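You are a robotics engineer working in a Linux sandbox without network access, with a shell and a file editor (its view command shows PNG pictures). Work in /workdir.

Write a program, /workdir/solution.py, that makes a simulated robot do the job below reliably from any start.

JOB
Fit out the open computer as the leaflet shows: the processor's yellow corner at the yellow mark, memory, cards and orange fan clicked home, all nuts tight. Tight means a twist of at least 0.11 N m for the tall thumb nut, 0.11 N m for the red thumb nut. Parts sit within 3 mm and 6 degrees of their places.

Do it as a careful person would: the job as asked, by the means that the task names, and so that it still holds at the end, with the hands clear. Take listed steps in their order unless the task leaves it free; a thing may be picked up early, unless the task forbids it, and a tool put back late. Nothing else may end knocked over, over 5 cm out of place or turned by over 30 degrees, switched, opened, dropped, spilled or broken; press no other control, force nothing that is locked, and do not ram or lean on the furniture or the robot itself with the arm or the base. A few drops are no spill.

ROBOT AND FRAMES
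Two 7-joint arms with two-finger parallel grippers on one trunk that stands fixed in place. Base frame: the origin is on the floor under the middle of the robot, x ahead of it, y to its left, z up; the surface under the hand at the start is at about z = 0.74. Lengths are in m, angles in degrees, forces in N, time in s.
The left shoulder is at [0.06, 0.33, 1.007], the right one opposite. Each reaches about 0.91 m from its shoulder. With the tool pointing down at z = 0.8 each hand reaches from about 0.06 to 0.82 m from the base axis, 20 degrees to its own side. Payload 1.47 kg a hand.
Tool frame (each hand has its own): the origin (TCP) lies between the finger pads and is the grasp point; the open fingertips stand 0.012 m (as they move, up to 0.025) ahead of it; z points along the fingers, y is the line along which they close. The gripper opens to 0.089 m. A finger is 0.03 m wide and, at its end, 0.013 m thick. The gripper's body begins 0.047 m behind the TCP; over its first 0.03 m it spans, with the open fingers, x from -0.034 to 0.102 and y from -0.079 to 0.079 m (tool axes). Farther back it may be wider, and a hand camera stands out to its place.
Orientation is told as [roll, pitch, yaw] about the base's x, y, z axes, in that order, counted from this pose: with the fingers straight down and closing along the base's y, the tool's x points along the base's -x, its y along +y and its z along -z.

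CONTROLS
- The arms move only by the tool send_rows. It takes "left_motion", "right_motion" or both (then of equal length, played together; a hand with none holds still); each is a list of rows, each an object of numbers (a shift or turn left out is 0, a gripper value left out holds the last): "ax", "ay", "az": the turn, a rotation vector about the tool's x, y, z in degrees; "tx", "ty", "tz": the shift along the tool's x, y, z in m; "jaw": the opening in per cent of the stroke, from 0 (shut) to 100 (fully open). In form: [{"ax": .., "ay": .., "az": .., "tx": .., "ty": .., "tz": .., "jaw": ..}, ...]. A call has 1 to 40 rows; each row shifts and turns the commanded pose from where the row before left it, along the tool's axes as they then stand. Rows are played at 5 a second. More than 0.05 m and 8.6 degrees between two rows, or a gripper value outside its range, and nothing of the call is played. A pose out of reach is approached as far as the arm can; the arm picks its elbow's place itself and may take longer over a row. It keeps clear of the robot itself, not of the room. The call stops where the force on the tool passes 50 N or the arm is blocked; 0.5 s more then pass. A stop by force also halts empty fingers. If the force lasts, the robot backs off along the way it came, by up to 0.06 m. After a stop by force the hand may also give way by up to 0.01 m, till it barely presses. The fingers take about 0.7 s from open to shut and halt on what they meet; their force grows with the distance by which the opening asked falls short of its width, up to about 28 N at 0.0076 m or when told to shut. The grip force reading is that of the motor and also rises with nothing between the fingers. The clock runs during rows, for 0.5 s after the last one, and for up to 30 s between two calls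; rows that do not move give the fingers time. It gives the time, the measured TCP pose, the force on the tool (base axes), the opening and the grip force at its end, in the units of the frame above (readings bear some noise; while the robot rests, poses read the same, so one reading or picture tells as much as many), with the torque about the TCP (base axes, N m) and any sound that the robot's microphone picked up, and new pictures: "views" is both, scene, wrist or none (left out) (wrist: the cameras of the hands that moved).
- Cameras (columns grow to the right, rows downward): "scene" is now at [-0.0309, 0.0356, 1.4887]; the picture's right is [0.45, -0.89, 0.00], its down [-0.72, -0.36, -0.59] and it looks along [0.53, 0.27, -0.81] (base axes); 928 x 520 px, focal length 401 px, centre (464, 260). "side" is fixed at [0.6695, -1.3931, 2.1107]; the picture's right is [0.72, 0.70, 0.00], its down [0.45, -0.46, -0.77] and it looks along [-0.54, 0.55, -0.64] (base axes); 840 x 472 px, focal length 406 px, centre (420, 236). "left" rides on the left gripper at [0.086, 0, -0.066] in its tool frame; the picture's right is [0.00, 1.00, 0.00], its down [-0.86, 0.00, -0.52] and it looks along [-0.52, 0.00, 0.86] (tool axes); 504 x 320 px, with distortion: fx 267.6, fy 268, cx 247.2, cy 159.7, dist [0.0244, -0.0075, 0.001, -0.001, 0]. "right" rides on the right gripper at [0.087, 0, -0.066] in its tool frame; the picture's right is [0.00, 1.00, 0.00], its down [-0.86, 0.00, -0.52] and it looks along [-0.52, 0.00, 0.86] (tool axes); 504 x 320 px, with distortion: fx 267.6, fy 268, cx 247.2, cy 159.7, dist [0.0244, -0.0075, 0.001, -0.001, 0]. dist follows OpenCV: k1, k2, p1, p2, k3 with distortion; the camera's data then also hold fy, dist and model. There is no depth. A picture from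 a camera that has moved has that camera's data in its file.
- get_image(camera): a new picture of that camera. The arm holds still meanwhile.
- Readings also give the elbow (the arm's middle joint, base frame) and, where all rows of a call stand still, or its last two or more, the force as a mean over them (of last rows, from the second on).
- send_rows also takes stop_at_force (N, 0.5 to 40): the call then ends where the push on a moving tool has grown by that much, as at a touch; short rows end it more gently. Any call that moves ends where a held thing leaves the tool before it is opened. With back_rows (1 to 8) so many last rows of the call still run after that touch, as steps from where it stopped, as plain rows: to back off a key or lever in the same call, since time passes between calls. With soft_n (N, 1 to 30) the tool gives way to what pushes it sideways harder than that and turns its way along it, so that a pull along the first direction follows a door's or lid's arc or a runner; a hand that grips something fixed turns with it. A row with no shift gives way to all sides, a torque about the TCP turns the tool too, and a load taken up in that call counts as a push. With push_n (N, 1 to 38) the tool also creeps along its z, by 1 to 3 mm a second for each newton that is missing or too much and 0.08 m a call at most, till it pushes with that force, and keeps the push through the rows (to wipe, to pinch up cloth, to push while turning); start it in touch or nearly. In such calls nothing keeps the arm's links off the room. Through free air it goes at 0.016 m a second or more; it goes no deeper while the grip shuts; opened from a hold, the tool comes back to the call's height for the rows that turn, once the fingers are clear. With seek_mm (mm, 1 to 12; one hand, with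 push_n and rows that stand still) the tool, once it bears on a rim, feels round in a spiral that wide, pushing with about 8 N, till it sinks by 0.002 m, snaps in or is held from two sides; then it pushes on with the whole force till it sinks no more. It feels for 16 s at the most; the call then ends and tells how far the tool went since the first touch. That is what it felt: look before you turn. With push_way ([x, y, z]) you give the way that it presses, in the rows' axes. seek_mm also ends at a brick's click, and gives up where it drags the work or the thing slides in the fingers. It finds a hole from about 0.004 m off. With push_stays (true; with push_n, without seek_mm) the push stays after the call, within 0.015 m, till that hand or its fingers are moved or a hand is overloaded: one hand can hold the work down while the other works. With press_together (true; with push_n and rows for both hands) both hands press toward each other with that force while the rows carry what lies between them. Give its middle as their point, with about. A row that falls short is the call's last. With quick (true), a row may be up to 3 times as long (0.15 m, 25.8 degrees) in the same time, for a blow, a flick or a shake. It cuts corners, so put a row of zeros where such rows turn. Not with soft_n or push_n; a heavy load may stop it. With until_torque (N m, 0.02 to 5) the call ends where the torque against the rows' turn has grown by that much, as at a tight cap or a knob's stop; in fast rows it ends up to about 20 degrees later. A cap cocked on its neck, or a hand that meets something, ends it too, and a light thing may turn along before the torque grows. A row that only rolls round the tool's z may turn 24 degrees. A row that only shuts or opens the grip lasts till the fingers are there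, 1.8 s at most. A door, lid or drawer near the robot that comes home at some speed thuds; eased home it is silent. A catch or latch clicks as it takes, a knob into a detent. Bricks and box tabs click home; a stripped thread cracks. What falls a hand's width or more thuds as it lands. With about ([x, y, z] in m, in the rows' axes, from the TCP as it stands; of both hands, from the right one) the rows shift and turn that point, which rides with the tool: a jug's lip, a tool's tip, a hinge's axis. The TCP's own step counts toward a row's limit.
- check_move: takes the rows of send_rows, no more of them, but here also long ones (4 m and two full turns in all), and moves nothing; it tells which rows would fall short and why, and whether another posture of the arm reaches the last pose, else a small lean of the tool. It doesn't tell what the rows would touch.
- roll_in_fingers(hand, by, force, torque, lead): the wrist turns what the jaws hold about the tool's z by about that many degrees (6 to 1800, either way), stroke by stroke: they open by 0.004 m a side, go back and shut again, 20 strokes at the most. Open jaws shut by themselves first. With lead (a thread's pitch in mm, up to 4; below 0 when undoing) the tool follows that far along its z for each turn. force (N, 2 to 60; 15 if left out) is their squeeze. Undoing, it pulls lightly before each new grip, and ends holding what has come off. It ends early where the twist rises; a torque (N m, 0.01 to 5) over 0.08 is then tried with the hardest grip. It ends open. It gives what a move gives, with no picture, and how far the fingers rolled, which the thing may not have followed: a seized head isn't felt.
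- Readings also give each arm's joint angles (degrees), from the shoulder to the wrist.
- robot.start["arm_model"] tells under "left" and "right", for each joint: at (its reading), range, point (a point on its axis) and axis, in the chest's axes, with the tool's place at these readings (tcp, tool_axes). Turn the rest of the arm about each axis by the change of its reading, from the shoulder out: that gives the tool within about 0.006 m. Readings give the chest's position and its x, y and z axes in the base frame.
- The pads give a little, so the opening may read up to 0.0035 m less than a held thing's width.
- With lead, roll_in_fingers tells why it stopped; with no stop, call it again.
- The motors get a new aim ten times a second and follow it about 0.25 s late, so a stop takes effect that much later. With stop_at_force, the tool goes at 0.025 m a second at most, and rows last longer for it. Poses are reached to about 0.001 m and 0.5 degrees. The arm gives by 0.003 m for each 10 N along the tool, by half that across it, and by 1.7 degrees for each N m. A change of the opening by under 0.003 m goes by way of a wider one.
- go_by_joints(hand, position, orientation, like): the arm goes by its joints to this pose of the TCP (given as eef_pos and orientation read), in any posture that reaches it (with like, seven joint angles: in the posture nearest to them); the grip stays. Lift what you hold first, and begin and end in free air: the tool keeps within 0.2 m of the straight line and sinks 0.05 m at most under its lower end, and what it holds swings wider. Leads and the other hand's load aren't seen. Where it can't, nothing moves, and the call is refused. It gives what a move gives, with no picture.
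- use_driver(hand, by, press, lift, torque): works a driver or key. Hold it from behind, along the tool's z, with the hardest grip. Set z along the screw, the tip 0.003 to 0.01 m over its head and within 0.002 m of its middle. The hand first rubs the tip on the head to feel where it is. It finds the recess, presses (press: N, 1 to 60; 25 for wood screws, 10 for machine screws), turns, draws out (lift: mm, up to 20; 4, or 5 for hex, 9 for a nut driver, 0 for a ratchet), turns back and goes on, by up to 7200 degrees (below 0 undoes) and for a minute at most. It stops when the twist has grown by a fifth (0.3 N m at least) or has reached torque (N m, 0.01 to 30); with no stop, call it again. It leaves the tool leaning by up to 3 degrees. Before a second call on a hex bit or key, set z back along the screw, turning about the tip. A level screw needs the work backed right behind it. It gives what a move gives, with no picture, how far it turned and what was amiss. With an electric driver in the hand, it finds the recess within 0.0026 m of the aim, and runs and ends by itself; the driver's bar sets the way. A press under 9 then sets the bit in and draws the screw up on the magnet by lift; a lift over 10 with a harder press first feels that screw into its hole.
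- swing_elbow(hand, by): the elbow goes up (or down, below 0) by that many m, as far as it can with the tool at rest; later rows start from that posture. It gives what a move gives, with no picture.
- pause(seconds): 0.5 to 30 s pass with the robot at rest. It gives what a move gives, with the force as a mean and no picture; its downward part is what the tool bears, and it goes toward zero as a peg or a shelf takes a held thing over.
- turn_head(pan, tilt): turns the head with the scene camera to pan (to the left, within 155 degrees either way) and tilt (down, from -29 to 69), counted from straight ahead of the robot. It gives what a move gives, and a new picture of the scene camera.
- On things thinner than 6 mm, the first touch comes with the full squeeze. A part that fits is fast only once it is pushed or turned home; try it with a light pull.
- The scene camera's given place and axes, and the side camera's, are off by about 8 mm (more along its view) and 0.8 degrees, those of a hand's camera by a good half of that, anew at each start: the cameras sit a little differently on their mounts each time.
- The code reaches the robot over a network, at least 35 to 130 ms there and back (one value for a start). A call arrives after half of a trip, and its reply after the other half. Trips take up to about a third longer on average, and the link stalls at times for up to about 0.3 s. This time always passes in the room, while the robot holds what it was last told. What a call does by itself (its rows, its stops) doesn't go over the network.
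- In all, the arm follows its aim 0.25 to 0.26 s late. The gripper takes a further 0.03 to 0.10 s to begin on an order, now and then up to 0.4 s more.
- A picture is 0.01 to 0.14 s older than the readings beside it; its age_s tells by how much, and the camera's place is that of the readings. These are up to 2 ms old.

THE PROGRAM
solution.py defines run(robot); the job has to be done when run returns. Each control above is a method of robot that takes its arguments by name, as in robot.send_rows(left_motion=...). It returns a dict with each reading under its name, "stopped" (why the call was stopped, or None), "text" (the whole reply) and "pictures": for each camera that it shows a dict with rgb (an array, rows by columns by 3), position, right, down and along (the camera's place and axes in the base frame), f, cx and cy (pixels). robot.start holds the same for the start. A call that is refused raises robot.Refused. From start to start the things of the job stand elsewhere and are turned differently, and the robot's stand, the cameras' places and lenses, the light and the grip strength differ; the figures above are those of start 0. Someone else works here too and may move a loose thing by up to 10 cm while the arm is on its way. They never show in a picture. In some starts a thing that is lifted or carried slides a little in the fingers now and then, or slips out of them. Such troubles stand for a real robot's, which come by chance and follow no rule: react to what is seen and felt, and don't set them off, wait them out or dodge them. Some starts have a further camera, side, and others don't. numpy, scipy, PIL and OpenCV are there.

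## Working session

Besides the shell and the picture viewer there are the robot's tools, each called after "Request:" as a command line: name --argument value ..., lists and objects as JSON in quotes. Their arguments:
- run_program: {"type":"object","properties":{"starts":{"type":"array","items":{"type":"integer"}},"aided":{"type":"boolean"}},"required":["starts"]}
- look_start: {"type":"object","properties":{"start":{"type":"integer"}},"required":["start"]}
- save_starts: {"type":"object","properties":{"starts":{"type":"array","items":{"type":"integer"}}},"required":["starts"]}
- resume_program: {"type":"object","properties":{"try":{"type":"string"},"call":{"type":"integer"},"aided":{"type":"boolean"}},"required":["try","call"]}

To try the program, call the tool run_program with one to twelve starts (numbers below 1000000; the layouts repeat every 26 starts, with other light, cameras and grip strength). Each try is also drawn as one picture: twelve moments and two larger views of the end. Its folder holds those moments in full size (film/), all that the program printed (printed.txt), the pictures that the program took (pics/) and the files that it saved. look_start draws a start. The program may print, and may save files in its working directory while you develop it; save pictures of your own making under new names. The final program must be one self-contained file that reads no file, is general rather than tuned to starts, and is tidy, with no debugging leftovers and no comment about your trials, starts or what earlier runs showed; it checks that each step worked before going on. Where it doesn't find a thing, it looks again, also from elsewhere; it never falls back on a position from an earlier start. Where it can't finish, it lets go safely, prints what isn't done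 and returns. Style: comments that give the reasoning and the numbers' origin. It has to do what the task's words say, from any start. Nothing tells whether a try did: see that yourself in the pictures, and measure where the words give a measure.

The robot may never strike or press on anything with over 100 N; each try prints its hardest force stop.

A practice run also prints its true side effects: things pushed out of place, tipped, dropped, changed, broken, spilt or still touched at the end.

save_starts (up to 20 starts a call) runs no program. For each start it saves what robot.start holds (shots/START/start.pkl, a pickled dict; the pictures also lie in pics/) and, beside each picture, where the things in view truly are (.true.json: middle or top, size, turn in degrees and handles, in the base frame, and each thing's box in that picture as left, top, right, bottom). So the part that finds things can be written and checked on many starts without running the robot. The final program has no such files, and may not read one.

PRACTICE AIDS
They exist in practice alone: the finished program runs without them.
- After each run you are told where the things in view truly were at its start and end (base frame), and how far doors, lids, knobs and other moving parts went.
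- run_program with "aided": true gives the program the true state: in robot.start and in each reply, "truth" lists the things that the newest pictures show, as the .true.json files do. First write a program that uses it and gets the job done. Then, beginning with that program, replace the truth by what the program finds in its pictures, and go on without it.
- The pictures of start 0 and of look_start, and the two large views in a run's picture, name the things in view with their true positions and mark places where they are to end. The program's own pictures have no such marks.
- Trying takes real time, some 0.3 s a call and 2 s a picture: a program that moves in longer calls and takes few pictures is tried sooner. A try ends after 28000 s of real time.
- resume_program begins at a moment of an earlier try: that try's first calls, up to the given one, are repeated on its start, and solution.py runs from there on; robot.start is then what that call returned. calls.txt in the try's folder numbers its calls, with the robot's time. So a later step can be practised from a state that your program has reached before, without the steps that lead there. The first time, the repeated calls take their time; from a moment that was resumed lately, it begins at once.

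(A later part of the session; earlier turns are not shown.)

```bash
cd /workdir && cat src/50* src/55*
```

```text
# ----------------------------------------------------------------------- arms
DOWN = np.diag([-1.0, 1, -1, 1])  # the tool at roll, pitch and yaw 0
STROKE = 89.0
MOUNT = pose((86.4, 0, -65.7), -31.14 * Y) @ spin(Z, 90)  # where the robot takes a hand's camera to be


class Mishap(Exception):
    """A step went otherwise than planned; the work loop looks again and plans anew."""


class Refusal(Mishap):
    """The robot would not take an order, and nothing moved."""


def tool_pose(position, angles):
    return pose(position, Rotation.from_euler('xyz', angles, degrees=True).as_rotvec(degrees=True)) @ DOWN


def camera_pose(picture):
    along = unit(np.array(picture['along']))
    return frame(along, unit(np.cross(along, picture['right'])), 1000 * np.array(picture['position']))


def gripper(width):
    return Solids.join([fingers(min(width, STROKE)), PALM, CAMERA])


def limb(start, end, radius):
    way = unit(end - start)
    across = unit(np.cross(way, np.eye(3)[np.abs(way).argmin()]))
    return rod(ANY, radius, 0, 0, (-radius, norm(end - start) + radius)).at(frame(way, across, start))


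class Arm:
    """The kinematics of one arm, from the robot's own model of it."""

    def __init__(self, start, name):
        model = start['arm_model'][name]
        chest = frame(*np.array(start['chest axes'])[[2, 1]], 1000 * np.array(start['chest position']))
        self.at, self.limits = np.array(model['at']), np.array(model['range']).T
        self.points = apply(chest, 1000 * np.array(model['point']))
        self.axes = unit(np.array(model['axis']) @ chest[:3, :3].T)
        self.first = chest @ frame(*np.array(model['tool_axes'])[[2, 1]], 1000 * np.array(model['tcp']))
        self.shoulder, elbow, wrist = self.points[[1, 3, 5]]
        self.roll_sign = np.sign(self.axes[6] @ self.first[:3, 2])
        forearm = self.axes[4] * np.sign(self.axes[4] @ (wrist - elbow))
        # Upper arm, forearm and wrist, each by the index of the last joint that moves it.
        self.limbs = {2: limb(self.shoulder, elbow, 60), 3: limb(wrist - 340 * forearm, wrist, 48),
                      5: limb(wrist, self.first[:3, 3] - 247 * self.first[:3, 2], 45)}

    def links(self, joints):
        """How each of the seven links is displaced at these joint angles."""
        steps = pose(self.points) @ pose(turn=(joints - self.at)[..., None] * self.axes) @ pose(-self.points)
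        return np.stack(list(itertools.accumulate(np.moveaxis(steps, -3, 0), np.matmul)), -3)

    def tool(self, joints):
        return self.links(joints)[..., 6, :, :] @ self.first

    def solids(self, joints):
        links = self.links(joints)
        return Solids.join([solid.at(links[k]) for k, solid in self.limbs.items()])

    def excess(self, tools):
        """How far the poses are out of reach, and the way from the shoulder to their wrists.

        The wrist lies 247 mm behind the TCP and 76 mm off the tool's axis.  The straight arm
        is 649 mm long; 643 leaves the elbow bent by some 15 degrees.
        """
        wrist = tools[..., :3, 3] - 247 * tools[..., :3, 2] - self.shoulder
        along = np.sum(wrist * tools[..., :3, 2], -1)
        return np.hypot(along, norm(np.cross(wrist, tools[..., :3, 2])) - 76) - 643, wrist

    def within_reach(self, tools):
        excess, wrist = self.excess(tools)
        return shifted(tools, -1.1 * np.maximum(excess, 0)[..., None] * unit(wrist * (1, 1, 0)))

    def postures(self, tools):
        """For each pose, joint angles with three places of the elbow, and their strain (inf: none).

        Five joints set the TCP and the tool's axis (damped least squares); the last one rolls it.
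        """
        excess, wrist = self.excess(tools)
        joints = np.tile([[-0.8 * swivel, 17, swivel, 92, 0, 69, 0] for swivel in (0, 25, -25)], (len(tools), 1, 1))
        joints[..., 0] += np.degrees(np.arctan2(wrist[:, 1:2], wrist[:, :1])) * np.sign(self.axes[0, 2])
        goal, free = tools[:, None], np.array([1, 1, 0, 1, 1, 1, 0])[:, None]
        for _ in range(18):
            links = self.links(joints)
            now = links[..., 6:, :, :] @ self.first
            axes = np.einsum('...kij,kj->...ki', links[..., :3, :3], self.axes)
            points = np.einsum('...kij,kj->...ki', links[..., :3, :3], self.points) + links[..., :3, 3]
            J = free * np.concatenate([np.cross(axes, now[..., :3, 3] - points), np.cross(axes, 250 * now[..., :3, 2])], -1)
            miss = goal - now[..., 0, :, :]
            miss = np.concatenate([miss[..., :3, 3], 250 * miss[..., :3, 2]], -1)
            step = np.degrees(np.linalg.solve(J @ np.swapaxes(J, -1, -2) + 100 * np.eye(7), J @ miss[..., None])[..., 0])
            joints += step / np.maximum(np.abs(step).max(-1, keepdims=True) / 30, 1)
        roll = inverse(self.tool(joints)) @ goal
        joints[..., 6] = self.roll_sign * np.degrees(np.arctan2(roll[..., 1, 0], roll[..., 0, 0]))
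        # Rows need some room in every joint, and a wrist that is neither straight nor folded up.
        valid = ((norm(miss) < 3) & (excess[:, None] < 1)
                 & (np.abs(joints - self.limits.mean(0)) < np.ptp(self.limits, axis=0) / 2 - 12).all(-1))
        strain = (np.abs(joints[..., 2]) / 100 + np.interp(joints[..., 5], (-20, 5, 30, 115, 140), (9, 2, 0, 0, 9))
                  + np.interp(np.abs(joints[..., 4]), (70, 140), (0, 2)) + np.interp(excess, (-33, -8, 0), (0, 0.7, 1.5))[:, None])
        return joints, np.where(valid & (strain < 9), strain, np.inf)

    def course(self, *tools):
        """As postures, for the first of several stacks of poses that rows have to pass through."""
        joints, strain = (a.reshape(len(tools), -1, *a.shape[1:]) for a in self.postures(np.vstack(tools)))
        return joints[0], np.where(np.ptp(joints, axis=0).max(-1) < 100, strain.mean(0), np.inf)


class Hand:
    """One arm with its gripper and camera.  `readings` is shared by both hands."""

    def __init__(self, robot, name, readings):
        self.robot, self.name, self.readings = robot, name, readings
        self.arm = Arm(robot.start, name)
        self.aim = self.tool  # the commanded pose, from which rows count
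        self.mount, self.gain = MOUNT.copy(), np.ones(3)
        self.load = self.grip = None

    @property
    def tool(self):
        return tool_pose(1000 * np.array(self.readings[self.name + '_eef_pos']), self.readings[self.name + '_orientation'])

    @property
    def joints(self):
        return np.array(self.readings[self.name + '_joint angles'])

    @property
    def width(self):
        return float(np.clip(1000 * self.readings[self.name + '_width'], 0, STROKE))

    def body(self):
        """The gripper and its load, in the tool's frame."""
        return Solids.join([gripper(self.width)] + ([self.load.model.solids.at(self.load.T)] if self.load else []))

    def heard(self, words):
        return words in self.readings['text']

    def hold(self, thing, grip, T):
        self.load, self.grip = thing, grip
        thing.hand, thing.T, thing.seat, thing.fast, thing.views = self, T, None, False, []

    def let_go(self):
        thing, self.load = self.load, None
        thing.hand, thing.T, thing.sure = None, self.tool @ thing.T, False
        return thing

    def call(self, control, aim=None, **arguments):
        """Give an order that moves this hand, by plan to `aim`; returns whether it was stopped."""
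        try:
            self.readings.update(getattr(self.robot, control)(**arguments))
        except self.robot.Refused as reason:
            raise Refusal(f'the robot refused: {reason}') from reason
        stopped = bool(self.readings['stopped'])
        self.aim = self.tool if stopped or aim is None else aim
        if self.load and (self.heard('left the tool') or self.width < self.grip['width'] * 0.4):
            thing = self.let_go()
            thing.lose()
            raise Mishap(f'the {thing.model.name} slipped out of the fingers')
        return stopped

    def send(self, rows, aim=None, **more):
        return self.call('send_rows', aim, **{self.name + '_motion': rows}, **more)

    def go(self, goal, joints):
        angles = Rotation.from_matrix((goal @ DOWN)[:3, :3]).as_euler('xyz', degrees=True)
        if self.call('go_by_joints', goal, hand=self.name, position=(goal[:3, 3] / 1000).tolist(),
                     orientation=angles.tolist(), like=joints.tolist()):
            raise Mishap('the arm was stopped on its way')

    def follow(self, path, **more):
        """Play rows through these poses; where the tool may give way, its aim is where it ends."""
        steps = inverse(np.vstack([self.aim[None], path[:-1]])) @ path
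        rows = [dict(zip(('tx', 'ty', 'tz', 'ax', 'ay', 'az'), row))
                for row in np.hstack([steps[:, :3, 3] / 1000, turn_of(steps)]).tolist()]
        return self.send(rows, None if 'push_n' in more else path[-1], **more)

    def slide(self, goal, touch=None, step=10, **more):
        """Go straight to the goal in rows of `step` mm; returns whether a push of `touch` N stopped it."""
        way = difference(goal, self.aim)
        count = min(int(max(norm(way[:3]) / step, norm(way[3:]) / 6)) + 1, 40)
        path = self.arm.within_reach(nudged(self.aim, np.outer(np.arange(1, count + 1) / count, way)))
        return self.follow(path, **more, **({'stop_at_force': touch} if touch else {}))

    def jaw(self, width):
        self.send([{'jaw': float(min(100 * width / STROKE, 100))}], self.aim)

    def pushing(self, force, way=-Z):
        """The arguments for a call that keeps up this force in this direction (base axes)."""
        return dict(push_n=force, push_way=(way @ self.aim[:3, :3]).tolist())

    def picture(self):
        return self.robot.get_image(camera=self.name)['pictures'][self.name]
# ------------------------------------------------------------- handling parts
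# A grip is the tool's pose in a part's frame.  One on a block under 7 mm high is `thin`:
# there the fingertips feel for what bears the part.
GRIP = np.dtype([('T', float, (4, 4)), ('width', float), ('cost', float), ('thin', bool)])
PAD = np.array([(x, 0, z) for x in np.arange(-14, 15, 2) for z in np.arange(-29, 0, 2)])  # from the tip


def pinch(model, across, sides, x, y, z, depths=(9, 14, 22, 32), spins=(0,)):
    """Grips that close along `across` on this block of the model and come in from its `sides`."""
    block = box(ANY, x, y, z)
    half, middle = block.half[0], block.T[0, :3, 3]
    width, grips = 2 * half @ np.abs(across), []
    for side in sides:
        along = np.cross(across, side)
        deep, long = 2 * half @ np.abs(side), half @ np.abs(along)
        offsets = (0,) if long < 12 or deep < 5 else np.array([0, -1, 1]) * (8 if long < 28 else long - 16)
        for depth, lean, offset, sign in itertools.product(
                set(np.minimum(depths, deep - (1.5 if deep < 7 else 3))), np.radians(range(-60, 61, 15)), offsets, (1, -1)):
            tip = frame(along * np.sin(lean) - side * np.cos(lean), sign * across,
                        middle + side * (deep / 2 - depth + 14 * abs(np.sin(lean))))
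            pad = apply(tip, PAD) - middle
            pad = pad[pad @ side < deep / 2]
            shift = along * (offset - np.mean(pad @ along))
            area = 4 * np.sum(np.abs((pad + shift) @ along) < long)
            cost = 60 / np.sqrt(area) + abs(offset) / 50 + abs(lean) / 2  # a wide patch holds best
            grips.append((shifted(tip, shift) @ pose(-fingertip(width) * Z), width, cost, deep < 7))
    grips = np.array(grips, GRIP)
    grips = grips[clearance(gripper(width + 1), grips['T'], model.solids, -60 * grips['T'][:, :3, 2]) > 0.15]
    grips, count = np.tile(grips, len(spins)), len(grips)
    grips['T'] = spin(Z, np.repeat(spins, count)) @ grips['T']
    return grips


class Kind:
    """How one kind of part is handled.

    pinches  the arguments of pinch() for each block that can be gripped
    rests    its axes that may point up when it is put down on the table
    depth    how far it sinks into its place, in mm
    push     the force that seats it, in N; with `clicks`, until it clicks
    fall     from how far above its seat it may be let go, in mm
    lean     the most that the tool may lean while putting it in, in degrees
    turns    the turns about z under which it fits its place alike
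    twins    other turns under which it looks and fits alike
    """

    def __init__(self, model, pinches, rests, depth, push=6, clicks=False, fall=1.5, lean=45, turns=(0, 180), twins=()):
        self.grips = np.concatenate([pinch(model, *arguments) for arguments in pinches])
        self.grips['cost'] -= self.grips['cost'].min()
        self.depth, self.push, self.clicks, self.fall, self.lean = depth, push, clicks, fall, lean
        self.turns, self.twins = spin(Z, turns), pose(turn=[0 * Z, *twins])
        self.rests = np.array([at_rest(Thing(model, inverse(frame(up, np.roll(up, 2))))) for up in rests])
        self.round = len(turns) > 4
        self.pairs = None  # the cost of a handover from each grip to each other one, once it is needed


AXES = (Z, -Z, X, -X, Y, -Y)
ABOUT_Y, ROUND = AXES[:4], range(0, 180, 30)
KINDS = {model: Kind(model, *arguments, **more) for model, arguments, more in (
    (PROCESSOR, ([(across, (Z, -Z), 19, 19, 2.25) for across in (X, Y)], (Z, -Z), 4),
     dict(push=3, fall=4, lean=0, turns=(0,))),
    (SINK, ([(across, (Z, -Z), 27, 27, (-11, 17.6), (14, 22)) for across in (X, Y)], (Z, -Z), 8.5), dict(lean=30)),
    (TALL_NUT, ([(Y, (Z, X, -X), 8.7, 8.7, (7, 23), (22,), ROUND)], (Z, X), 6), dict(lean=0, turns=range(0, 360, 30))),
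    (RED_NUT, ([(Y, (Z,), 10.5, 10.5, (-4.5, 9.5), (22,), ROUND), (Y, (-Z, X, -X), 10.5, 10.5, (-10, 9.5), (22,), ROUND)],
               (Z, -Z, X), 6), dict(lean=0, turns=range(0, 360, 30))),
    (TOP_FAN, ([(across, (Z, -Z), 29.7, 29.7, 9.4, (14,)) for across in (X, Y)], AXES, 5),
     dict(push=15, clicks=True, lean=30, turns=(0, 90, 180, 270))),
    (MEMORY, ([(X, (Z,), 3.1, 42, (-9, 16.5), (14, 20)), (X, (-Z, Y, -Y), 3.1, 66.2, (-9, 16.5), (14, 20)),
               (Z, (X, -X), 3.1, 66.2, 16.5)], (X, -X), 4),
     dict(push=15, clicks=True, lean=30)),
    (NETWORK, ([(Y, (Z, -Z, X), (-1.9, 24), (-1.6, 6.4), (-2.4, 23.3), (14, 22)),
                (X, (-Y,), (-36.5, 24), (-1.6, 4.8), (-2.4, 23.3)), (X, (Y,), 36.5, (-4, 6.4), 24),
                (Z, (Y,), (2, 23.2), (-4, 6.4), (-32, 28))], (-Y,), 4), dict(push=15, clicks=True, turns=(0,))),
    (GRAPHICS, ([(Y, (Z, -Z, X), (-42, 52), (-8.4, 6.4), (-20, 24.6), (14, 22, 32)),
                 (Z, (-Y,), (-42, 52), (-8.3, 4.8), (-20, 24.6), (14,)),
                 (Z, (Y,), (-33.9, 49.1), (-6, 6.4), (-32, 27.7))], (Y, -Y), 4), dict(push=15, clicks=True, turns=(0,))),
    (CASE_FAN, ([(X, (Z, Y, -Y), 12.4, 29.5, 29.6, (14, 22, 32)), (Y, (Z, X, -X), 12.4, 29.5, 29.6, (14, 22))], AXES, 20),
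     dict(fall=3, twins=(90 * X, 180 * X, -90 * X))),
    (DISK, ([(Y, ABOUT_Y, 50, 4.75, 35, (14, 22, 32)), (Z, (Y, -Y), 50, 4.75, 35)], (Y, -Y), 25), dict(fall=9)),
    (BAR, ([(X, (Z, -Z), 9, 60, 5.05), (Z, (X, -X), 9, 40, 5.05, (14,))], ABOUT_Y, 16), dict(fall=3, twins=(180 * X,))),
    (SUPPLY, ([(Y, ABOUT_Y, 74.8, 20.05, 41, (22, 32, 42)), (Z, (Y, -Y), 74.8, 20.05, 41, (32,))], AXES, 17), dict(fall=3)))}

# The leaflet's steps: each part with the place of its middle in the case's frame.  Of the disks
# the middle one goes first, while there is still room for the fingers on both sides of it.
STEPS = [(model, pose(home)) for model, home in (
    (PROCESSOR, (*SOCKET, 17)), (SINK, (*SOCKET, 37)), (TALL_NUT, (-31, 7.6, 50)), (TALL_NUT, (-131, 7.6, 50)),
    (TOP_FAN, (*SOCKET, 60.5)), (MEMORY, (-1.7, 7.6, 31)), (MEMORY, (22.3, 7.6, 31)),
    (NETWORK, (-124.7, -118.4, 46)), (GRAPHICS, (-88.5, -74.3, 46)),
    (CASE_FAN, (121.3, -16.4, 37)), (CASE_FAN, (121.3, -92.9, 37)),
    (DISK, (94.3, 69.7, 42)), (DISK, (94.3, 45.7, 42)), (DISK, (94.3, 93.7, 42)), (BAR, (66.3, 69.7, 82)),
    (RED_NUT, (66.3, 21.5, 97)), (RED_NUT, (66.3, 117.9, 97)), (SUPPLY, (-80.8, 102, 48)))]
```

```bash
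cd /workdir && cat src/60* src/70*
```

```text
# ------------------------------------------------------------------ the bench
HIGH = TABLE + 120  # hands travel above this; the tallest things, the red nuts, end 107 mm up
APART = 140  # go_by_joints refuses to bring the two hands much closer than this
FAR = 3000
FLOOR, CLUTTER = (box(ANY, FAR, FAR, (0, top)) for top in (TABLE, HIGH - 12))
PARKED = {'left': tool_pose((350, 550, 1120), (0, 0, 90)), 'right': tool_pose((300, -350, 1150), (0, 0, 90))}
# Three poses from which the left camera takes in all of the table ahead of its shoulder.
OVERVIEW = [tool_pose((455, 275, 1100), (0, 0, 40)), tool_pose((485, 355, 1100), (0, 0, -40)),
            tool_pose((480, 300, 1110), (0, 20, 180))]
VIEW_TURNS = (spin(Z, range(0, 360, 30))[:, None]
              @ pose(turn=[-15 * Y, 0 * Y, 15 * Y, 30 * Y, 10 * Y + 20 * X, 10 * Y - 20 * X]) @ DOWN).reshape(-1, 4, 4)
# Joint steps that lift the tool and that draw it in, both without tilting it.
LIFT, TUCK = np.array([[0, -1, 0, 0, 0, 1, 0], [0, -1, 0, 1, 0, 0, 0]])


class Bench:
    """Both hands and all that is known of the table, with the ways to move among it."""

    def __init__(self, robot):
        readings = dict(robot.start)
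        self.robot = robot
        self.hands = self.left, self.right = [Hand(robot, name, readings) for name in PARKED]
        self.case, self.leaflet, self.rack = Thing(CASE), Thing(LEAFLET), Thing(RACK)
        self.things = [self.case, self.leaflet, self.rack] + [Thing(model) for model in (  # the large ones are sought first
            PEG_BOARD, *sorted((model for model, _ in STEPS), key=lambda m: -m.area * len(m.skin)))]
        self.trunk = Solids.join([rod(ANY, 75, *hand.arm.shoulder[:2], (0, 900)) for hand in self.hands])
        self.room = Solids.join([FLOOR, self.trunk])
        self.x = self.y = None  # the table's extent

    @property
    def known(self):
        return [t for t in self.things if t.T is not None]

    def other(self, hand):
        return self.hands[hand is self.left]

    def place(self, thing):
        return thing.place({hand: hand.tool for hand in self.hands})

    def carry_seated(self):
        for thing in self.things:
            if thing.seat is not None:
                thing.T = self.case.T @ thing.seat

    def obstacles(self, *but):
        solids = [t.model.solids.at(t.T) for t in self.known if t not in but and not t.hand]
        if self.x is not None and self.leaflet.T is None:  # it leans somewhere at the back of the table
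            solids.append(box(ANY, (self.x[0] + 430, FAR), FAR, TABLE + 310))
        return Solids.join([self.room] + solids)

    def under_leaflet(self, spot):
        return self.leaflet.T is not None and clearance(box(ANY, 3, 3, 3), pose(spot), solids_of([self.leaflet]), 300 * Z)[0] < 0

    def set_table(self, table):
        """Keep out of what stands round the table: walls, a cabinet and the next table's things."""
        self.things[:int(self.x is not None)] = [table]
        self.x, self.y = (x0, x1), (y0, y1) = np.array([table.model.corners.min(0), table.model.corners.max(0)]).T[:2]
        self.room = Solids.join([
            FLOOR, self.trunk, box(ANY, (x1, FAR), FAR, FAR), box(ANY, FAR, (y1 + 20, FAR), FAR),
            box(ANY, (-FAR, x0 - 150), (y1 - 330, FAR), TABLE + 160), box(ANY, FAR, (-FAR, y0 - 85), TABLE + 12),
            box(ANY, (x0 + 295, FAR), (-FAR, y0 - 45), TABLE + 65), box(ANY, (x0 + 315, FAR), (-FAR, y0 - 70), TABLE + 235)])

    def passable(self, hand, start, end, fixed):
        """Whether the arm gets from one posture to the other, clear of everything.

        go_by_joints would take another way if this one strayed by 200 mm or sank by 50 mm.
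        """
        share = np.linspace(0, 1, int(np.abs(end - start).max() / 4) + 3)[:, None]
        links = hand.arm.links(start + share * (end - start))
        tools = links[:, 6] @ hand.arm.first
        path = tools[:, :3, 3]
        if (norm(path - path[0] - share * (path[-1] - path[0])).max() > 150 or path[:, 2].min() < path[[0, -1], 2].min() - 35
                or np.any((end < hand.arm.limits[0]) | (end > hand.arm.limits[1]))):
            return False
        gaps = np.min([clearance(hand.body(), tools, fixed), *(clearance(hand.arm.limbs[k], links[:, k], fixed) for k in (3, 5))], 0)
        return gaps.min() > min(8, gaps[0] - 1, gaps[-1] - 1) and gaps[-1] > 0

    def travel(self, hand, goal, *then, alone=True):
        """Take the hand through free air to the goal, in a posture from which rows reach the poses `then`.

        If it works `alone`, the other hand is parked first.
        """
        other = self.other(hand)
        if alone:
            self.park(other)
        fixed = Solids.join([CLUTTER, self.obstacles(), other.body().at(other.tool), other.arm.solids(other.joints)])
        ends, strain = (a[0] for a in hand.arm.course(*(T[None] for T in (goal, *then))))
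        strain = strain + np.abs(ends - hand.joints).max(1) / 200
        detours = [lift * LIFT + tuck * TUCK for tuck in (0, 20, 40) for lift in (0, 6, 14)]
        routes = [(0, ())] + list(itertools.product(detours, ((0.5,), (0, 0.5, 1))))
        for end in ends[np.argsort(strain)[:np.isfinite(strain).sum()]]:
            for detour, shares in routes:
                stops = [hand.joints + share * (end - hand.joints) + detour for share in shares]
                if all(self.passable(hand, a, b, fixed) for a, b in zip([hand.joints] + stops, stops + [end])):
                    try:
                        for stop in stops:
                            hand.go(hand.arm.tool(stop), stop)
                        return hand.go(goal, end)
                    except Refusal:
                        if len(stops) > 1:  # refused even from close by: it is the posture, not the way
                            break
        # The robot may have turned a joint right round; it finds its own way back, near where the tool is.
        above = hand.arm.within_reach(shifted(hand.aim, 60 * Z + 30 * unit(hand.arm.shoulder - hand.aim[:3, 3])))
        usual = hand.arm.postures(above[None])[0][0, 0]
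        if np.abs(usual - hand.joints)[:6].max() > 120:
            hand.go(above, usual)
        raise Mishap('there is no free way for the arm')

    def park(self, hand):
        if norm(hand.tool[:3, 3] - PARKED[hand.name][:3, 3]) > 20:
            self.travel(hand, PARKED[hand.name], alone=False)

    def gate(self, hand, tool, way):
        """The pose along `way` from the tool pose at which the hand and its load are high enough to travel."""
        low = apply(tool, hand.body().corners().reshape(-1, 3))[:, 2].min()
        return hand.arm.within_reach(shifted(tool, way * max(HIGH + 4 - low, 0) / max(way[2], 0.4)))

    def rise(self, hand):
        """Up to travelling height: a load goes straight up, empty fingers back along their own axis."""
        beside = not hand.load and norm((hand.aim - self.other(hand).aim)[:3, 3]) < APART - 20
        gate = self.gate(hand, hand.aim @ pose(-APART * beside * Z), Z if hand.load else -hand.aim[:3, 2])
        if norm((gate - hand.aim)[:3, 3]) > 6 and hand.slide(gate, touch=16):
            raise Mishap('the hand caught on something as it rose')
# ------------------------------------------------------------------- planning
# Costs are in points; one point is about as bad as 30 degrees of lean or a gap of only 2 mm.
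PUT_DOWN, OTHER_HAND, FAILED = 6, 1, 4


def gaps(tools, width, fixed):
    """The room for a gripper that comes and goes open along its axis, and shut straight up.

    Moves are guarded, so the last 3 mm along the fingers need not be free.
    """
    tools = tools @ pose(-3 * Z)
    return np.minimum(clearance(gripper(width + 6), tools, fixed, -150 * tools[:, :3, 2], 8),
                      clearance(gripper(width), tools, fixed, 150 * Z, 8))


def ease(parts, grips, fixed, hands=(), lean=58):
    """The cost of taking or leaving a part at these poses by these grips: for each hand, or for any."""
    tools = parts @ grips['T']
    shape, widths = tools.shape[:-2], np.broadcast_to(grips['width'], tools.shape[:-2]).ravel()
    lever = norm((tools @ pose(15 * Z) - parts)[..., :2, 3]).ravel()
    tools = tools.reshape(-1, 4, 4)
    tilt = angle(tools[:, :3, 2], -Z)
    cost = np.where(tilt < lean + 7, (tilt / 30) ** 2 + lever / 25, np.inf)
    reach = [np.maximum(hand.arm.excess(tools)[0], hand.arm.excess(shifted(tools, 35 * Z))[0]) < 0 for hand in hands]
    for width in np.unique(widths):
        some = np.flatnonzero(np.isfinite(cost) & (widths == width) & (np.any(reach, 0) if hands else True))
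        gap = gaps(tools[some], width, fixed)
        cost[some] += np.where(gap < -0.5, np.inf, np.interp(gap, (0, 2, 6), (4, 1, 0)))
    costs = np.where(reach, cost, np.inf) if hands else cost[None]
    for hand, cost in zip(hands, costs):
        some = np.flatnonzero(np.isfinite(cost))
        if len(some):
            T = tools[some]
            ends = [hand.arm.within_reach(end) for end in (shifted(T, 120 * Z), T @ pose(-150 * Z))]
            cost[some] += hand.arm.course(T, *ends)[1].min(1)
    return costs.reshape(len(costs), *shape)


def apart(grip, grips):
    """The cost of a second hand taking the part by each of the grips while the first has it by `grip`."""
    gap = np.full(len(grips), -1.0)
    for width in np.unique(grips['width']):
        some = np.flatnonzero((grips['width'] == width) & (angle(grips['T'][:, :3, 2], grip['T'][:3, 2]) > 55))
        gap[some] = clearance(gripper(width + 9), grips['T'][some], gripper(grip['width'] + 7).at(grip['T']), enough=8)
    return np.where(gap < 1, np.inf, np.interp(gap, (1, 3, 8), (4, 1.5, 0)))


def grip_of(hand):
    """The grip by which the hand has its load: the planned one, unless the load has plainly slid."""
    grip, slid = hand.grip[None].copy(), hand.load.T @ hand.grip['T']
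    if norm(slid[:3, 3]) > 4 or norm(turn_of(slid)) > 7:
        grip['T'] = inverse(hand.load.T)
    return grip


class Plan:
    """What it costs to get a part to its home from each grip of each hand, by value iteration.

    From a grip, the part can be put in, put down on the table to be gripped anew, or handed over.
    """

    def __init__(self, bench, model, home):
        self.bench, self.model, self.kind, self.home = bench, model, KINDS[model], home
        self.grips = self.kind.grips
        self.hand_over = 6 + 400 / model.radius  # the smaller the part, the less room there is for two grippers
        self.inserts, self.rests = self.insert_costs(self.grips).min(1), self.rest_costs(self.grips)
        self.iterate()

    def insert_costs(self, grips):
        """By hand, by the turn in which the part goes in, and by grip."""
        bench = self.bench
        fixed = bench.obstacles(*(t for t in bench.known if t.model.loose and t.seat is None and t.model is self.model))
        homes = shifted(bench.case.T @ self.home @ self.kind.turns, self.kind.fall * Z)
        return ease(homes[:, None], grips, fixed, bench.hands, self.kind.lean)

    def rest_costs(self, grips):
        """By the side on which the part lies on a bare table, and by grip."""
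        return ease(shifted(self.kind.rests, Z)[:, None], grips, FLOOR)[0]

    def iterate(self):
        fresh = self.grips['cost'] + np.array([[0], [OTHER_HAND]])
        self.onward = fresh + self.inserts  # for each hand that has just taken each grip
        for _ in range(3):
            self.regrip = PUT_DOWN + (self.rests + self.onward.min(0)).min(1, keepdims=True)
            value = np.minimum(self.inserts, (self.rests + self.regrip).min(0))
            if self.kind.pairs is not None:
                value = np.minimum(value, self.hand_over + (self.kind.pairs + self.onward[::-1, None]).min(2))
            self.onward = fresh + value

    def allow_handover(self):
        """The table of all pairs of grips takes seconds, so it is only made when it is needed."""
        if self.kind.pairs is None:
            self.kind.pairs = np.array([apart(grip, self.grips) for grip in self.grips], np.float32)
            self.iterate()

    def doubts(self, thing):
        """Extra cost for each hand's grips that are like ones which have failed on this thing."""
        cost = np.zeros(self.onward.shape)
        for hand, grip in thing.failed:
            unlike = np.min([norm((self.grips['T'] - T)[:, :3].reshape(-1, 12) * np.tile([1, 1, 1, 0.03], 3))
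                             for T in grip['T'] @ spin(Z, (0, 180))], 0)
            cost[self.bench.hands.index(hand)] += FAILED * np.exp(-(unlike / 0.4) ** 2)
        return cost

    def pick(self, thing, *without, aside=False):
        """The cheapest cost, hand and grip to take the thing: to go home, or only to be put `aside`."""
        bench = self.bench
        onward = self.doubts(thing) + (self.grips['cost'] + self.rests.min(0) if aside else self.onward)
        some = np.flatnonzero(np.isfinite(onward.min(0)))
        cost = np.full(onward.shape, np.inf)
        cost[:, some] = onward[:, some] + ease(thing.T, self.grips[some], bench.obstacles(thing, *without), bench.hands)
        h, g = np.unravel_index(cost.argmin(), cost.shape)
        return cost[h, g], bench.hands[h], self.grips[g]

    def spot(self, hand, aside=False):
        """The cost and pose of the best place on the table to put the hand's load down."""
        bench, grip, thing = self.bench, grip_of(hand), hand.load
        costs = self.rest_costs(grip)[:, 0] + (0 if aside else self.regrip[:, 0])
        best = np.inf, None
        fixed = bench.obstacles()
        grid = floor_grid(bench.x + (50, -50), bench.y + (50, -50), 25).reshape(-1, 3) * (1, 1, 0)
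        for r in np.argsort(costs)[:3]:
            if costs[r] >= best[0] - 2:
                break
            parts = (pose(grid)[:, None] @ spin(Z, range(0, 360, 30)) @ self.kind.rests[r]).reshape(-1, 4, 4)
            parts = parts[hand.arm.excess(parts @ grip['T'])[0] < -5]
            corners = apply(parts, self.model.corners)[..., :2]
            edge = np.minimum(corners - (bench.x[0], bench.y[0]), (bench.x[1], bench.y[1]) - corners).min((1, 2))
            room = clearance(self.model.solids, parts, fixed[fixed.corners()[..., 2].max(1) > TABLE + 1], 100 * Z, 50)
            cost = (PUT_DOWN + np.interp(room, (7, 15, 50), (99, 1.5, 0)) + np.interp(edge, (10, 20, 70), (99, 1.5, 0))
                    + norm((parts - hand.tool)[:, :2, 3]) / 600)
            # What it costs to go on from there is bounded by reach alone, and the most promising are worked out.
            onward = (self.doubts(thing) + self.onward) * (not aside)
            some = np.argsort(self.rests[r] + onward.min(0))[:40]
            tools = parts[:, None] @ self.grips['T'][some]
            bound = cost + np.min([np.where(h.arm.excess(tools)[0] < -5, (self.rests[r] + o)[some], 50).min(1)
                                   for h, o in zip(bench.hands, onward)], 0) + self.rest_costs(grip)[r, 0]
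            for few in np.array_split(np.argsort(bound)[:1500], 25):
                if not len(few) or bound[few[0]] > min(best[0] - 1, 90):
                    break
                total = cost[few] + ease(shifted(parts[few], Z), grip, fixed, [hand])[0]
                few, total = few[total < best[0]], total[total < best[0]]
                total += (ease(parts[few, None], self.grips[some], fixed, bench.hands) + onward[:, None, some]).min((0, 2))
                if len(few) and total.min() < min(best[0], 90):
                    best = total.min(), parts[few[total.argmin()]]
        return best

    def meeting(self, giver):
        """The cost of handing the load over, the pose of the part for it, and the taker's grip.

        The tools point at each other across the robot's y axis, over the table and not high above it.
        """
        bench, held, taker = self.bench, grip_of(giver)[0], self.bench.other(giver)
        costs = self.hand_over + apart(held, self.grips) + (self.onward + self.doubts(giver.load))[bench.hands.index(taker)]
        fixed = Solids.join([CLUTTER, bench.obstacles()])
        spots = pose([(max(bench.x[0] + 130, 440), y, HIGH + z) for y in (20, 120) for z in (70, 130)])
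        turns = (spots[:, None, None] @ spin(Z, (0, 30, -30))[:, None] @ spin(Y, range(0, 360, 30))).reshape(-1, 4, 4)
        best = np.inf, None, None
        for g in np.argsort(costs)[:12]:
            if costs[g] >= best[0] - 1.5:
                break
            grip = self.grips[g]
            across = unit(grip['T'][:3, 2] - held['T'][:3, 2]) * (1 if giver is bench.left else -1)
            parts = turns @ inverse(frame(unit(np.cross(across, (0.36, 0.48, 0.8))), across))
            cost, arms = costs[g] + (parts[:, 2, 3] - HIGH) / 200, []
            for hand, G in ((giver, held), (taker, grip)):
                tools = parts @ G['T']
                joints, strain = hand.arm.course(tools, tools @ pose(-APART * Z))
                cost += strain.min(1) + (1 + tools[:, 2, 2]) + 99 * (hand.arm.excess(tools)[0] > 0)
                cost += 99 * (clearance(gripper(G['width']), tools, fixed, -APART * tools[:, :3, 2]) < 12)
                arms.append([(hand.arm, q) for q in joints[range(len(parts)), strain.argmin(1)]])
            for k in np.argsort(cost)[:10]:
                one, two = (arm.solids(q) for arm, q in (a[k] for a in arms))
                if cost[k] < min(best[0], 90) and clearance(one, np.eye(4), two)[0] > 20:
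                    best = cost[k], parts[k], grip
        return best
```

```bash
cd /workdir && cat src/80*
```

```text
# -------------------------------------------------------------------- working
NEAR = 45  # the last look at a part is taken this far back from the grip
TOUCH = 4  # N; the least push that the noise of the force reading does not fake
TIGHT = 0.16  # N m; the task asks for 0.11
PITCH = 0.8  # mm a turn, for both kinds of nut
MISHAPS = 12  # in one step, before the work is given up


class Worker:
    """Takes the parts home, one step of the leaflet after the other."""

    def __init__(self, robot):
        self.bench = Bench(robot)
        self.eyes = Eyes(self.bench)
        self.in_the_way = None  # a part that is only being moved aside
        self.tries = 0  # how often the part in the hand has been tried in its place with this grip

    def opening(self, tool, width, thing):
        """As wide as the things round about allow, for the gripper at this pose."""
        fixed = self.bench.obstacles(thing)
        room = {spare: gaps(tool[None], width + 2 * spare - 6, fixed)[0] for spare in (8, 6, 4.5, 3)}
        return width + 2 * max(room, key=lambda spare: min(room[spare], 3, room[3] - 0.2))

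    def close_in(self, hand, thing, grip):
        """Bring the open fingers round the thing, with two looks on the way; returns whether they touched."""
        bench, views = self.bench, []
        goal = planned = bench.place(thing) @ grip['T']
        hand.jaw(grip['width'] + 9 if thing.hand else self.opening(goal, grip['width'], thing))
        gate = goal @ pose(-APART * Z) if thing.hand else bench.gate(hand, goal @ pose(-(NEAR + 20) * Z), -goal[:3, 2])
        bench.travel(hand, gate, goal, alone=not thing.hand)
        thing.sure = False
        for _ in range(2):
            views.append(self.eyes.look(hand))
            self.eyes.locate(thing, views)
            if KINDS[thing.model].round and not thing.hand:  # how a nut is spun does not show
                thing.T = thing.T @ spin(Z, turn_of(inverse(thing.T) @ planned @ inverse(grip['T']))[2])
            goal = bench.place(thing) @ grip['T']
            if norm((goal - planned)[:3, 3]) > 8 or norm(turn_of(inverse(goal) @ planned)) > 9:
                raise Mishap(f'the {thing.model.name} stands otherwise than it did')
            near = goal @ pose(-NEAR * Z)
            if norm((near - hand.aim)[:3, 3]) > 1.2 and hand.slide(near, TOUCH):
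                raise Mishap(f'the hand met something on its way to the {thing.model.name}')
        # Under a thin part that lies flat, and where the table is near, the fingertips feel their way down.
        shut, now = (fingers(width).at(goal).corners()[..., 2].min() for width in (grip['width'], hand.width))
        feel = not thing.hand and (shut < TABLE + 4 or grip['thin'] and np.abs(thing.T[2, :3]).max() > 0.998)
        deeper = min(shut - TABLE, 4) + now - shut + 3.5 if feel else 1.5 * (grip['thin'] and not thing.hand)
        touched = hand.slide(goal @ pose(deeper * Z), TOUCH, step=2.5)
        if touched and (inverse(goal) @ hand.tool)[2, 3] < -4.5:
            raise Mishap(f'the fingers met something before they were round the {thing.model.name}')
        return touched

    def take(self, hand, thing, grip):
        """Grip a thing that lies somewhere or that the other hand holds, and see how it sits in the fingers."""
        bench, giver = self.bench, thing.hand
        thing.failed.append((hand, grip))
        touched = self.close_in(hand, thing, grip)
        opening = hand.width
        if touched and grip['thin']:  # the tips stay down on what bears the part while they shut
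            hand.send([{}, {}, {'jaw': 0}, {}, {}, {}, {}], **hand.pushing(3, hand.aim[:3, 2]))
        else:
            hand.jaw(0)
        # The pads give by up to 3.5 mm, and on the processor they end on its lid, which is 5 mm narrower.
        if not -3.5 - 3.5 * (thing.model is PROCESSOR) < hand.width - grip['width'] < 3:
            hand.jaw(opening)
            raise Mishap(f'the fingers did not shut on the {thing.model.name} as they should')
        T = inverse(grip['T'])
        T = shifted(T, (inverse(hand.tool) @ bench.place(thing) - T)[:3, 3] * (1, 0, 1))
        if giver:
            giver.load = None
        hand.hold(thing, grip, T)
        thing.failed.pop()
        self.tries = 0
        if giver:
            giver.jaw(giver.width + 7)
        bench.rise(giver or hand)
        self.eyes.locate(thing, [self.eyes.look(hand)])

    def release(self, hand):
        """Let go and back off; returns the thing."""
        thing = hand.let_go()
        hand.jaw(self.opening(hand.tool, hand.width, thing))
        if hand.slide(hand.aim @ pose(-NEAR * Z), 8, step=5):
            raise Mishap(f'the fingers caught on something as they left the {thing.model.name}')
        return thing

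    def put_down(self, hand, part):
        bench, thing = self.bench, hand.load
        goal = part @ inverse(thing.T)
        bench.travel(hand, bench.gate(hand, goal, Z), goal)
        view = self.eyes.look(hand)
        self.eyes.locate(thing, [view])
        goal = part @ inverse(thing.T)
        if hand.slide(shifted(goal, 14 * Z), TOUCH) or hand.slide(shifted(goal, -5 * Z), TOUCH, 1.5) and hand.tool[2, 3] > goal[2, 3] + 7:
            self.eyes.review([view])
            self.eyes.identify([view], bench.things, part[:3, 3])
            raise Mishap(f'the {thing.model.name} met something on its way down')
        self.release(hand)
        thing.T = at_rest(thing)
        bench.rise(hand)

    def insert(self, hand, home):
        """Put the load into its place, given in the case's frame."""
        bench, thing = self.bench, hand.load
        kind, views = KINDS[thing.model], []
        self.tries += 1
        if kind.round:  # a nut is turned back first, so that the wrist has room to start it
            joints, strain = hand.arm.postures((bench.case.T @ home @ inverse(thing.T))[None])
            home = home @ spin(Z, hand.arm.roll_sign * joints[0, strain.argmin(), 6] + 120)

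        def goal(height):
            return shifted(bench.case.T @ home @ inverse(thing.T), height * Z)

        def seated():
            return hand.heard('snap') if kind.clicks else (hand.tool - goal(0))[2, 3] < kind.fall + 4

        bench.travel(hand, bench.gate(hand, goal(kind.depth + 25), Z), goal(0))
        for height in (12, 6):
            views.append(self.eyes.look(hand))
            self.eyes.locate(thing, views[-1:])
            self.eyes.locate(bench.case, views)
            above = goal((hand.aim - goal(0))[2, 3])
            if (norm((above - hand.aim)[:3, 3]) > 2 and hand.slide(above, TOUCH)) or hand.slide(goal(kind.depth + height), TOUCH):
                raise Mishap(f'the {thing.model.name} met something above its place')
        hand.slide(goal(-1.5), TOUCH, step=1 + kind.depth / 25)
        if kind.round:
            self.start_nut(hand, goal(kind.depth))
        else:
            if not (kind.clicks and seated()):
                hand.send([{}] * 8, soft_n=2, **hand.pushing(kind.push))
            if not seated():
                hand.send([{}] * 3, seek_mm=4, **hand.pushing(kind.push))
                if not seated():
                    raise Mishap(f'the {thing.model.name} did not go in')
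                hand.send([{}] * 6, soft_n=1, **hand.pushing(3))  # the fingers give way till they no longer press sideways
        thing.fast = kind.round or kind.clicks
        self.release(hand)
        views = [self.eyes.look(hand)]
        bench.rise(hand)
        share = self.eyes.locate_seated(thing, views + [self.eyes.look(hand)], home @ pose((kind.depth - 1) * kind.round * Z))
        # Two views from above cannot tell a processor that rides on its socket's rim from one that is in.
        thing.sure = share > 0.3 and self.is_home(thing, home) and thing.model is not PROCESSOR

    def start_nut(self, hand, on_stud):
        """Give the nut its first turns without letting go; a light pull then shows whether it has caught."""
        nut = hand.load
        if self.tries > 1:
            hand.send([{}] * 3, seek_mm=3, **hand.pushing(6))
        if abs((hand.tool - on_stud)[2, 3]) > 4:
            raise Mishap(f'the {nut.model.name} is not on its stud')
        path = hand.aim @ nut.T @ spin(Z, np.linspace(0, -240, 31)[1:]) @ inverse(nut.T)
        hand.follow(path, **hand.pushing(3))
        height = hand.tool[2, 3]
        hand.send([{}] * 6, **hand.pushing(3, Z))
        if hand.tool[2, 3] > height + 3.5:
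            raise Mishap(f'the {nut.model.name} did not catch its thread')

    def reach_nut(self, nut):
        """Put the open fingers round a nut on its stud, with the wrist in the middle of its range."""
        grips = KINDS[nut.model].grips
        grips = grips[grips['T'][:, 2, 2] < -0.999]
        nut.T = levelled(nut)
        hand = min(self.bench.hands, key=lambda h: h.arm.excess(nut.T @ grips['T'][0])[0] > -20)
        grip = grips[np.abs(hand.arm.postures(nut.T @ grips['T'])[0][:, 0, 6]).argmin()]
        self.close_in(hand, nut, grip)
        return hand, grip

    def screw(self, nut, home, turns):
        """Run a started nut down by so many turns, or until it is tight; returns whether it is tight and home."""
        bench = self.bench
        hand, grip = self.reach_nut(nut)
        for _ in range(int(turns / 2.5)):
            hand.call('roll_in_fingers', hand=hand.name, by=900, force=20, torque=TIGHT, lead=PITCH)
            if hand.heard('hold nothing'):
                raise Mishap(f'the {nut.model.name} is not between the fingers')
            if tight := hand.heard('rose to the torque'):
                break
            # The tool drifts by a mm or two in each call: back onto the nut's axis, as it is now rolled.
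            nut.T = shifted(nut.T, -min(2.5 * PITCH, self.miss(nut, home)[0][2]) * Z)
            nut.seat = inverse(bench.case.T) @ nut.T
            hand.go(frame(-Z, unit(hand.tool[:3, 1] * (1, 1, 0)), (nut.T @ grip['T'])[:3, 3]), hand.joints)
        bench.rise(hand)
        self.eyes.locate_nut(nut, [self.eyes.look(hand)], home)
        return tight and self.miss(nut, home)[0][2] < 3

    def unscrew(self, nut):
        """Take off a nut that is cocked or turns idly; the hand is left holding it."""
        hand, grip = self.reach_nut(nut)
        nut.seat, nut.fast = None, False
        for _ in range(3):
            hand.call('roll_in_fingers', hand=hand.name, by=-1200, force=20, torque=2 * TIGHT, lead=-PITCH)
            if abs(hand.width - grip['width']) < 2.5:
                hand.hold(nut, grip, inverse(grip['T']))
                break
        self.bench.rise(hand)

    def miss(self, thing, home):
        """How far a part is from its place, in mm (case axes) and in degrees."""
        kind = KINDS[thing.model]
        errors = inverse(self.bench.case.T @ home @ kind.turns) @ thing.T
        turn = angle(errors[0, :3, 2], Z) if kind.round else norm(turn_of(errors)).min()
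        return (inverse(self.bench.case.T) @ thing.T - home)[:3, 3], turn

    def is_home(self, thing, home):
        """The task allows 3 mm and 6 degrees; a click or a caught thread is surer than a picture.

        The processor must lie flat, or the heat sink will not.
        """
        kind, (shift, turn) = KINDS[thing.model], self.miss(thing, home)
        shift[2] = max(shift[2] - kind.depth * kind.round, 0)
        if kind.clicks or kind.round:
            return thing.fast and norm(shift) < 4.5 and turn < 8
        return norm(shift) < 2.7 and turn < 5.5 and (thing.model is not PROCESSOR or turn < 3 and shift[2] < 1.3)

    def press(self, thing, home):
        """With shut fingertips, press a part that is nearly home until it clicks, or rub it round till it drops in."""
        bench, kind = self.bench, KINDS[thing.model]
        top = apply(thing.T, thing.model.skin[thing.model.normal[:, 2] > 0.9])
        top = np.append(top[:, :2].mean(0), top[:, 2].max())
        tools = shifted(spin(Z, range(0, 360, 30)) @ DOWN, top + fingertip(0) * Z)
        grips = np.array([(T, 0, 0, False) for T in inverse(thing.T) @ tools], GRIP)
        costs = ease(thing.T, grips, bench.obstacles(thing), bench.hands) + [[0], [OTHER_HAND]]
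        h, g = np.unravel_index(costs.argmin(), costs.shape)
        hand, goal, thing.sure = bench.hands[h], tools[g], False
        hand.jaw(0)
        bench.travel(hand, bench.gate(hand, goal, Z), goal)
        if not hand.slide(shifted(goal, 8 * Z), TOUCH):
            hand.slide(shifted(goal, -8 * Z), TOUCH, 1.5)
        toward = -bench.case.T[:3, :2] @ self.miss(thing, home)[0][:2]
        circles = 2 * spin(Z, np.arange(24) * 30)[:, :3, 0] + np.outer(np.minimum(np.arange(24) / 6, 1), toward)
        hand.follow(shifted(np.tile(hand.aim, (24, 1, 1)), circles * (not kind.clicks)), **hand.pushing(kind.push))
        # A part that takes the whole push at the height of its seat without a click has clicked before.
        thing.fast = kind.clicks and (hand.heard('snap') or self.miss(thing, home)[0][2] < 1)
        bench.rise(hand)

    def carry_on(self, hand, plan):
        """Do the cheapest thing with the part in the hand."""
        bench, thing = self.bench, hand.load
        if thing.model is not plan.model or thing is self.in_the_way:
            cost, part = Plan(bench, thing.model, dict(STEPS)[thing.model]).spot(hand, aside=True)
            self.in_the_way = None
        else:
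            inserts = plan.insert_costs(grip_of(hand))[bench.hands.index(hand), :, 0] + FAILED * self.tries
            cost, part = plan.spot(hand) if inserts.min() > plan.regrip.min() else (np.inf, None)
            if min(inserts.min(), cost) > plan.hand_over + 4:
                plan.allow_handover()
                price, meeting, grip = plan.meeting(hand)
                if price < min(inserts.min(), cost):
                    plan.hand_over += 8  # so that it is not passed to and fro
                    goal = meeting @ inverse(thing.T)
                    bench.travel(hand, goal, goal @ pose(-APART * Z))
                    return self.take(bench.other(hand), thing, grip)
                cost, part = plan.spot(hand)
            if inserts.min() < cost:
                return self.insert(hand, plan.home @ plan.kind.turns[inserts.argmin()])
        if part is None:
            cost, part = plan.spot(hand, aside=True)
        if part is None:
            raise Mishap(f'there is no place to put the {thing.model.name}')
        self.put_down(hand, part)

    def fetch(self, plan):
        """Take the part of the planned kind that is easiest to get, or else what lies in its way."""
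        bench = self.bench
        things = [t for t in bench.things if t.model is plan.model and t.seat is None]
        found = [t for t in things if t.T is not None]
        if not found:
            return self.eyes.inspect(things[0])
        picks = [(*plan.pick(t), t) for t in found]
        if min(pick[0] for pick in picks) > plan.hand_over + 4:
            plan.allow_handover()
            picks = [(*plan.pick(t), t) for t in found]
        cost, hand, grip, thing = min(picks, key=lambda pick: pick[0] + 20 * len(self.lying_on(pick[3])))
        if not thing.sure:
            return self.eyes.inspect(thing)
        others = self.lying_on(thing)
        if not others and cost > plan.hand_over + 20:
            loose = [t for t in bench.known if t.model.loose and t.seat is None and t is not thing]
            others = [t for t in loose if norm((t.T - thing.T)[:3, 3]) < 220 and plan.pick(thing, t)[0] < cost - 12]
        for other in others:
            if not other.sure:
                return self.eyes.inspect(other)
            price, helper, hold = Plan(bench, other.model, dict(STEPS)[other.model]).pick(other, aside=True)
            if np.isfinite(price):
                self.in_the_way = other
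                return self.take(helper, other, hold)
        if not np.isfinite(cost):
            thing.sure = False
            raise Mishap(f'there is no way to grip the {thing.model.name}')
        self.take(hand, thing, grip)

    def lying_on(self, thing):
        """The loose things that it would carry along if it were lifted."""
        return [t for t in self.bench.known if t.model.loose and t.seat is None and t is not thing and clearance(
            thing.model.solids, shifted(thing.T, 5 * Z), t.model.solids.at(t.T), 100 * Z)[0] < -2.5]

    def recover(self):
        """Get both hands up; a load that will not come along is left where it is."""
        for hand in sorted(self.bench.hands, key=lambda h: h.load is not None):
            try:
                self.bench.rise(hand)
            except Mishap:
                if hand.load:
                    hand.let_go()
                    hand.jaw(hand.width + 6)
                hand.slide(self.bench.gate(hand, hand.aim, Z), 25)

    def near_home(self, model, home):
        """The part of this model that is in that place, or nearly so."""
        for thing in self.bench.known:
            if thing.model is model and not thing.hand:
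                shift, turn = self.miss(thing, home)
                if norm(shift) < 10 and turn < 15:
                    return thing

    def fit_part(self, model, home):
        """Look, plan, act and check until a part of this model is in that place; returns the part."""
        bench, plan, mishaps, pressed, self.in_the_way = self.bench, None, 0, 0, None
        for _ in range(5 * MISHAPS):
            holder = next((hand for hand in bench.hands if hand.load), None)
            try:
                if not bench.case.sure:
                    self.eyes.inspect(bench.case)
                    bench.carry_seated()
                    continue
                plan, there = plan or Plan(bench, model, home), self.near_home(model, home)
                if holder:
                    self.carry_on(holder, plan)
                elif there and there.seat is not None:
                    return there
                elif there and not there.sure:
                    self.eyes.inspect_seated(there, home)
                elif there and self.is_home(there, home):
                    there.seat = inverse(bench.case.T) @ there.T
                    return there
                elif there and pressed < 2 and not plan.kind.round:
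                    pressed += 1
                    self.press(there, home)
                elif there and plan.kind.round:
                    self.unscrew(there)
                else:
                    pressed = 0
                    self.fetch(plan)
            except Mishap as mishap:
                print(f'{model.name}: {mishap}')
                self.recover()
                if (mishaps := mishaps + 1) == MISHAPS:
                    break
                plan = None
        raise Mishap(f'the {model.name} could not be put in')

    def fasten(self, model, home, turns=12.5):
        """Start a nut and run it down: by a few turns, or until it is tight."""
        for _ in range(5):
            nut = self.fit_part(model, home)
            try:
                if self.screw(nut, home, turns) or turns < 10:
                    return
                nut.seat, nut.fast = None, False
                raise Mishap('it is not tight in its place')
            except Mishap as mishap:
                print(f'{model.name}: {mishap}')
                nut.seat, nut.sure = None, False
                self.recover()
        raise Mishap(f'a {model.name} could not be tightened')

    def do(self, step):
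        """One nut alone would tilt what it holds, so the first of a pair stops short of tight.

        Tightening either may ease the other, so both are tried again once the second is down.
        """
        model, home = STEPS[step]
        if not KINDS[model].round:
            self.fit_part(model, home)
        elif STEPS[step - 1][0] is not model:
            self.fasten(model, home, 5)
        else:
            for place in (home, STEPS[step - 1][1], home):
                self.fasten(model, place)

    def stand_clear(self):
        """Put down whatever is still in a hand, and take the hands away."""
        for hand in sorted(self.bench.hands, key=lambda h: h.load is None):
            for _ in range(3):
                try:
                    if hand.load:
                        plan = Plan(self.bench, hand.load.model, dict(STEPS)[hand.load.model])
                        self.in_the_way = hand.load
                        self.carry_on(hand, plan)
                    self.bench.park(hand)
                    break
                except Mishap:
                    self.recover()


def run(robot):
    worker, done = Worker(robot), 0
    try:
        worker.eyes.survey()
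        for done in range(len(STEPS)):
            worker.do(done)
        print('All parts are in their places and all nuts are tight.')
    except Mishap as mishap:
        print(f'Stopped because {mishap}. Not done:', ', '.join(model.name for model, _ in STEPS[done:]))
    worker.stand_clear()
```

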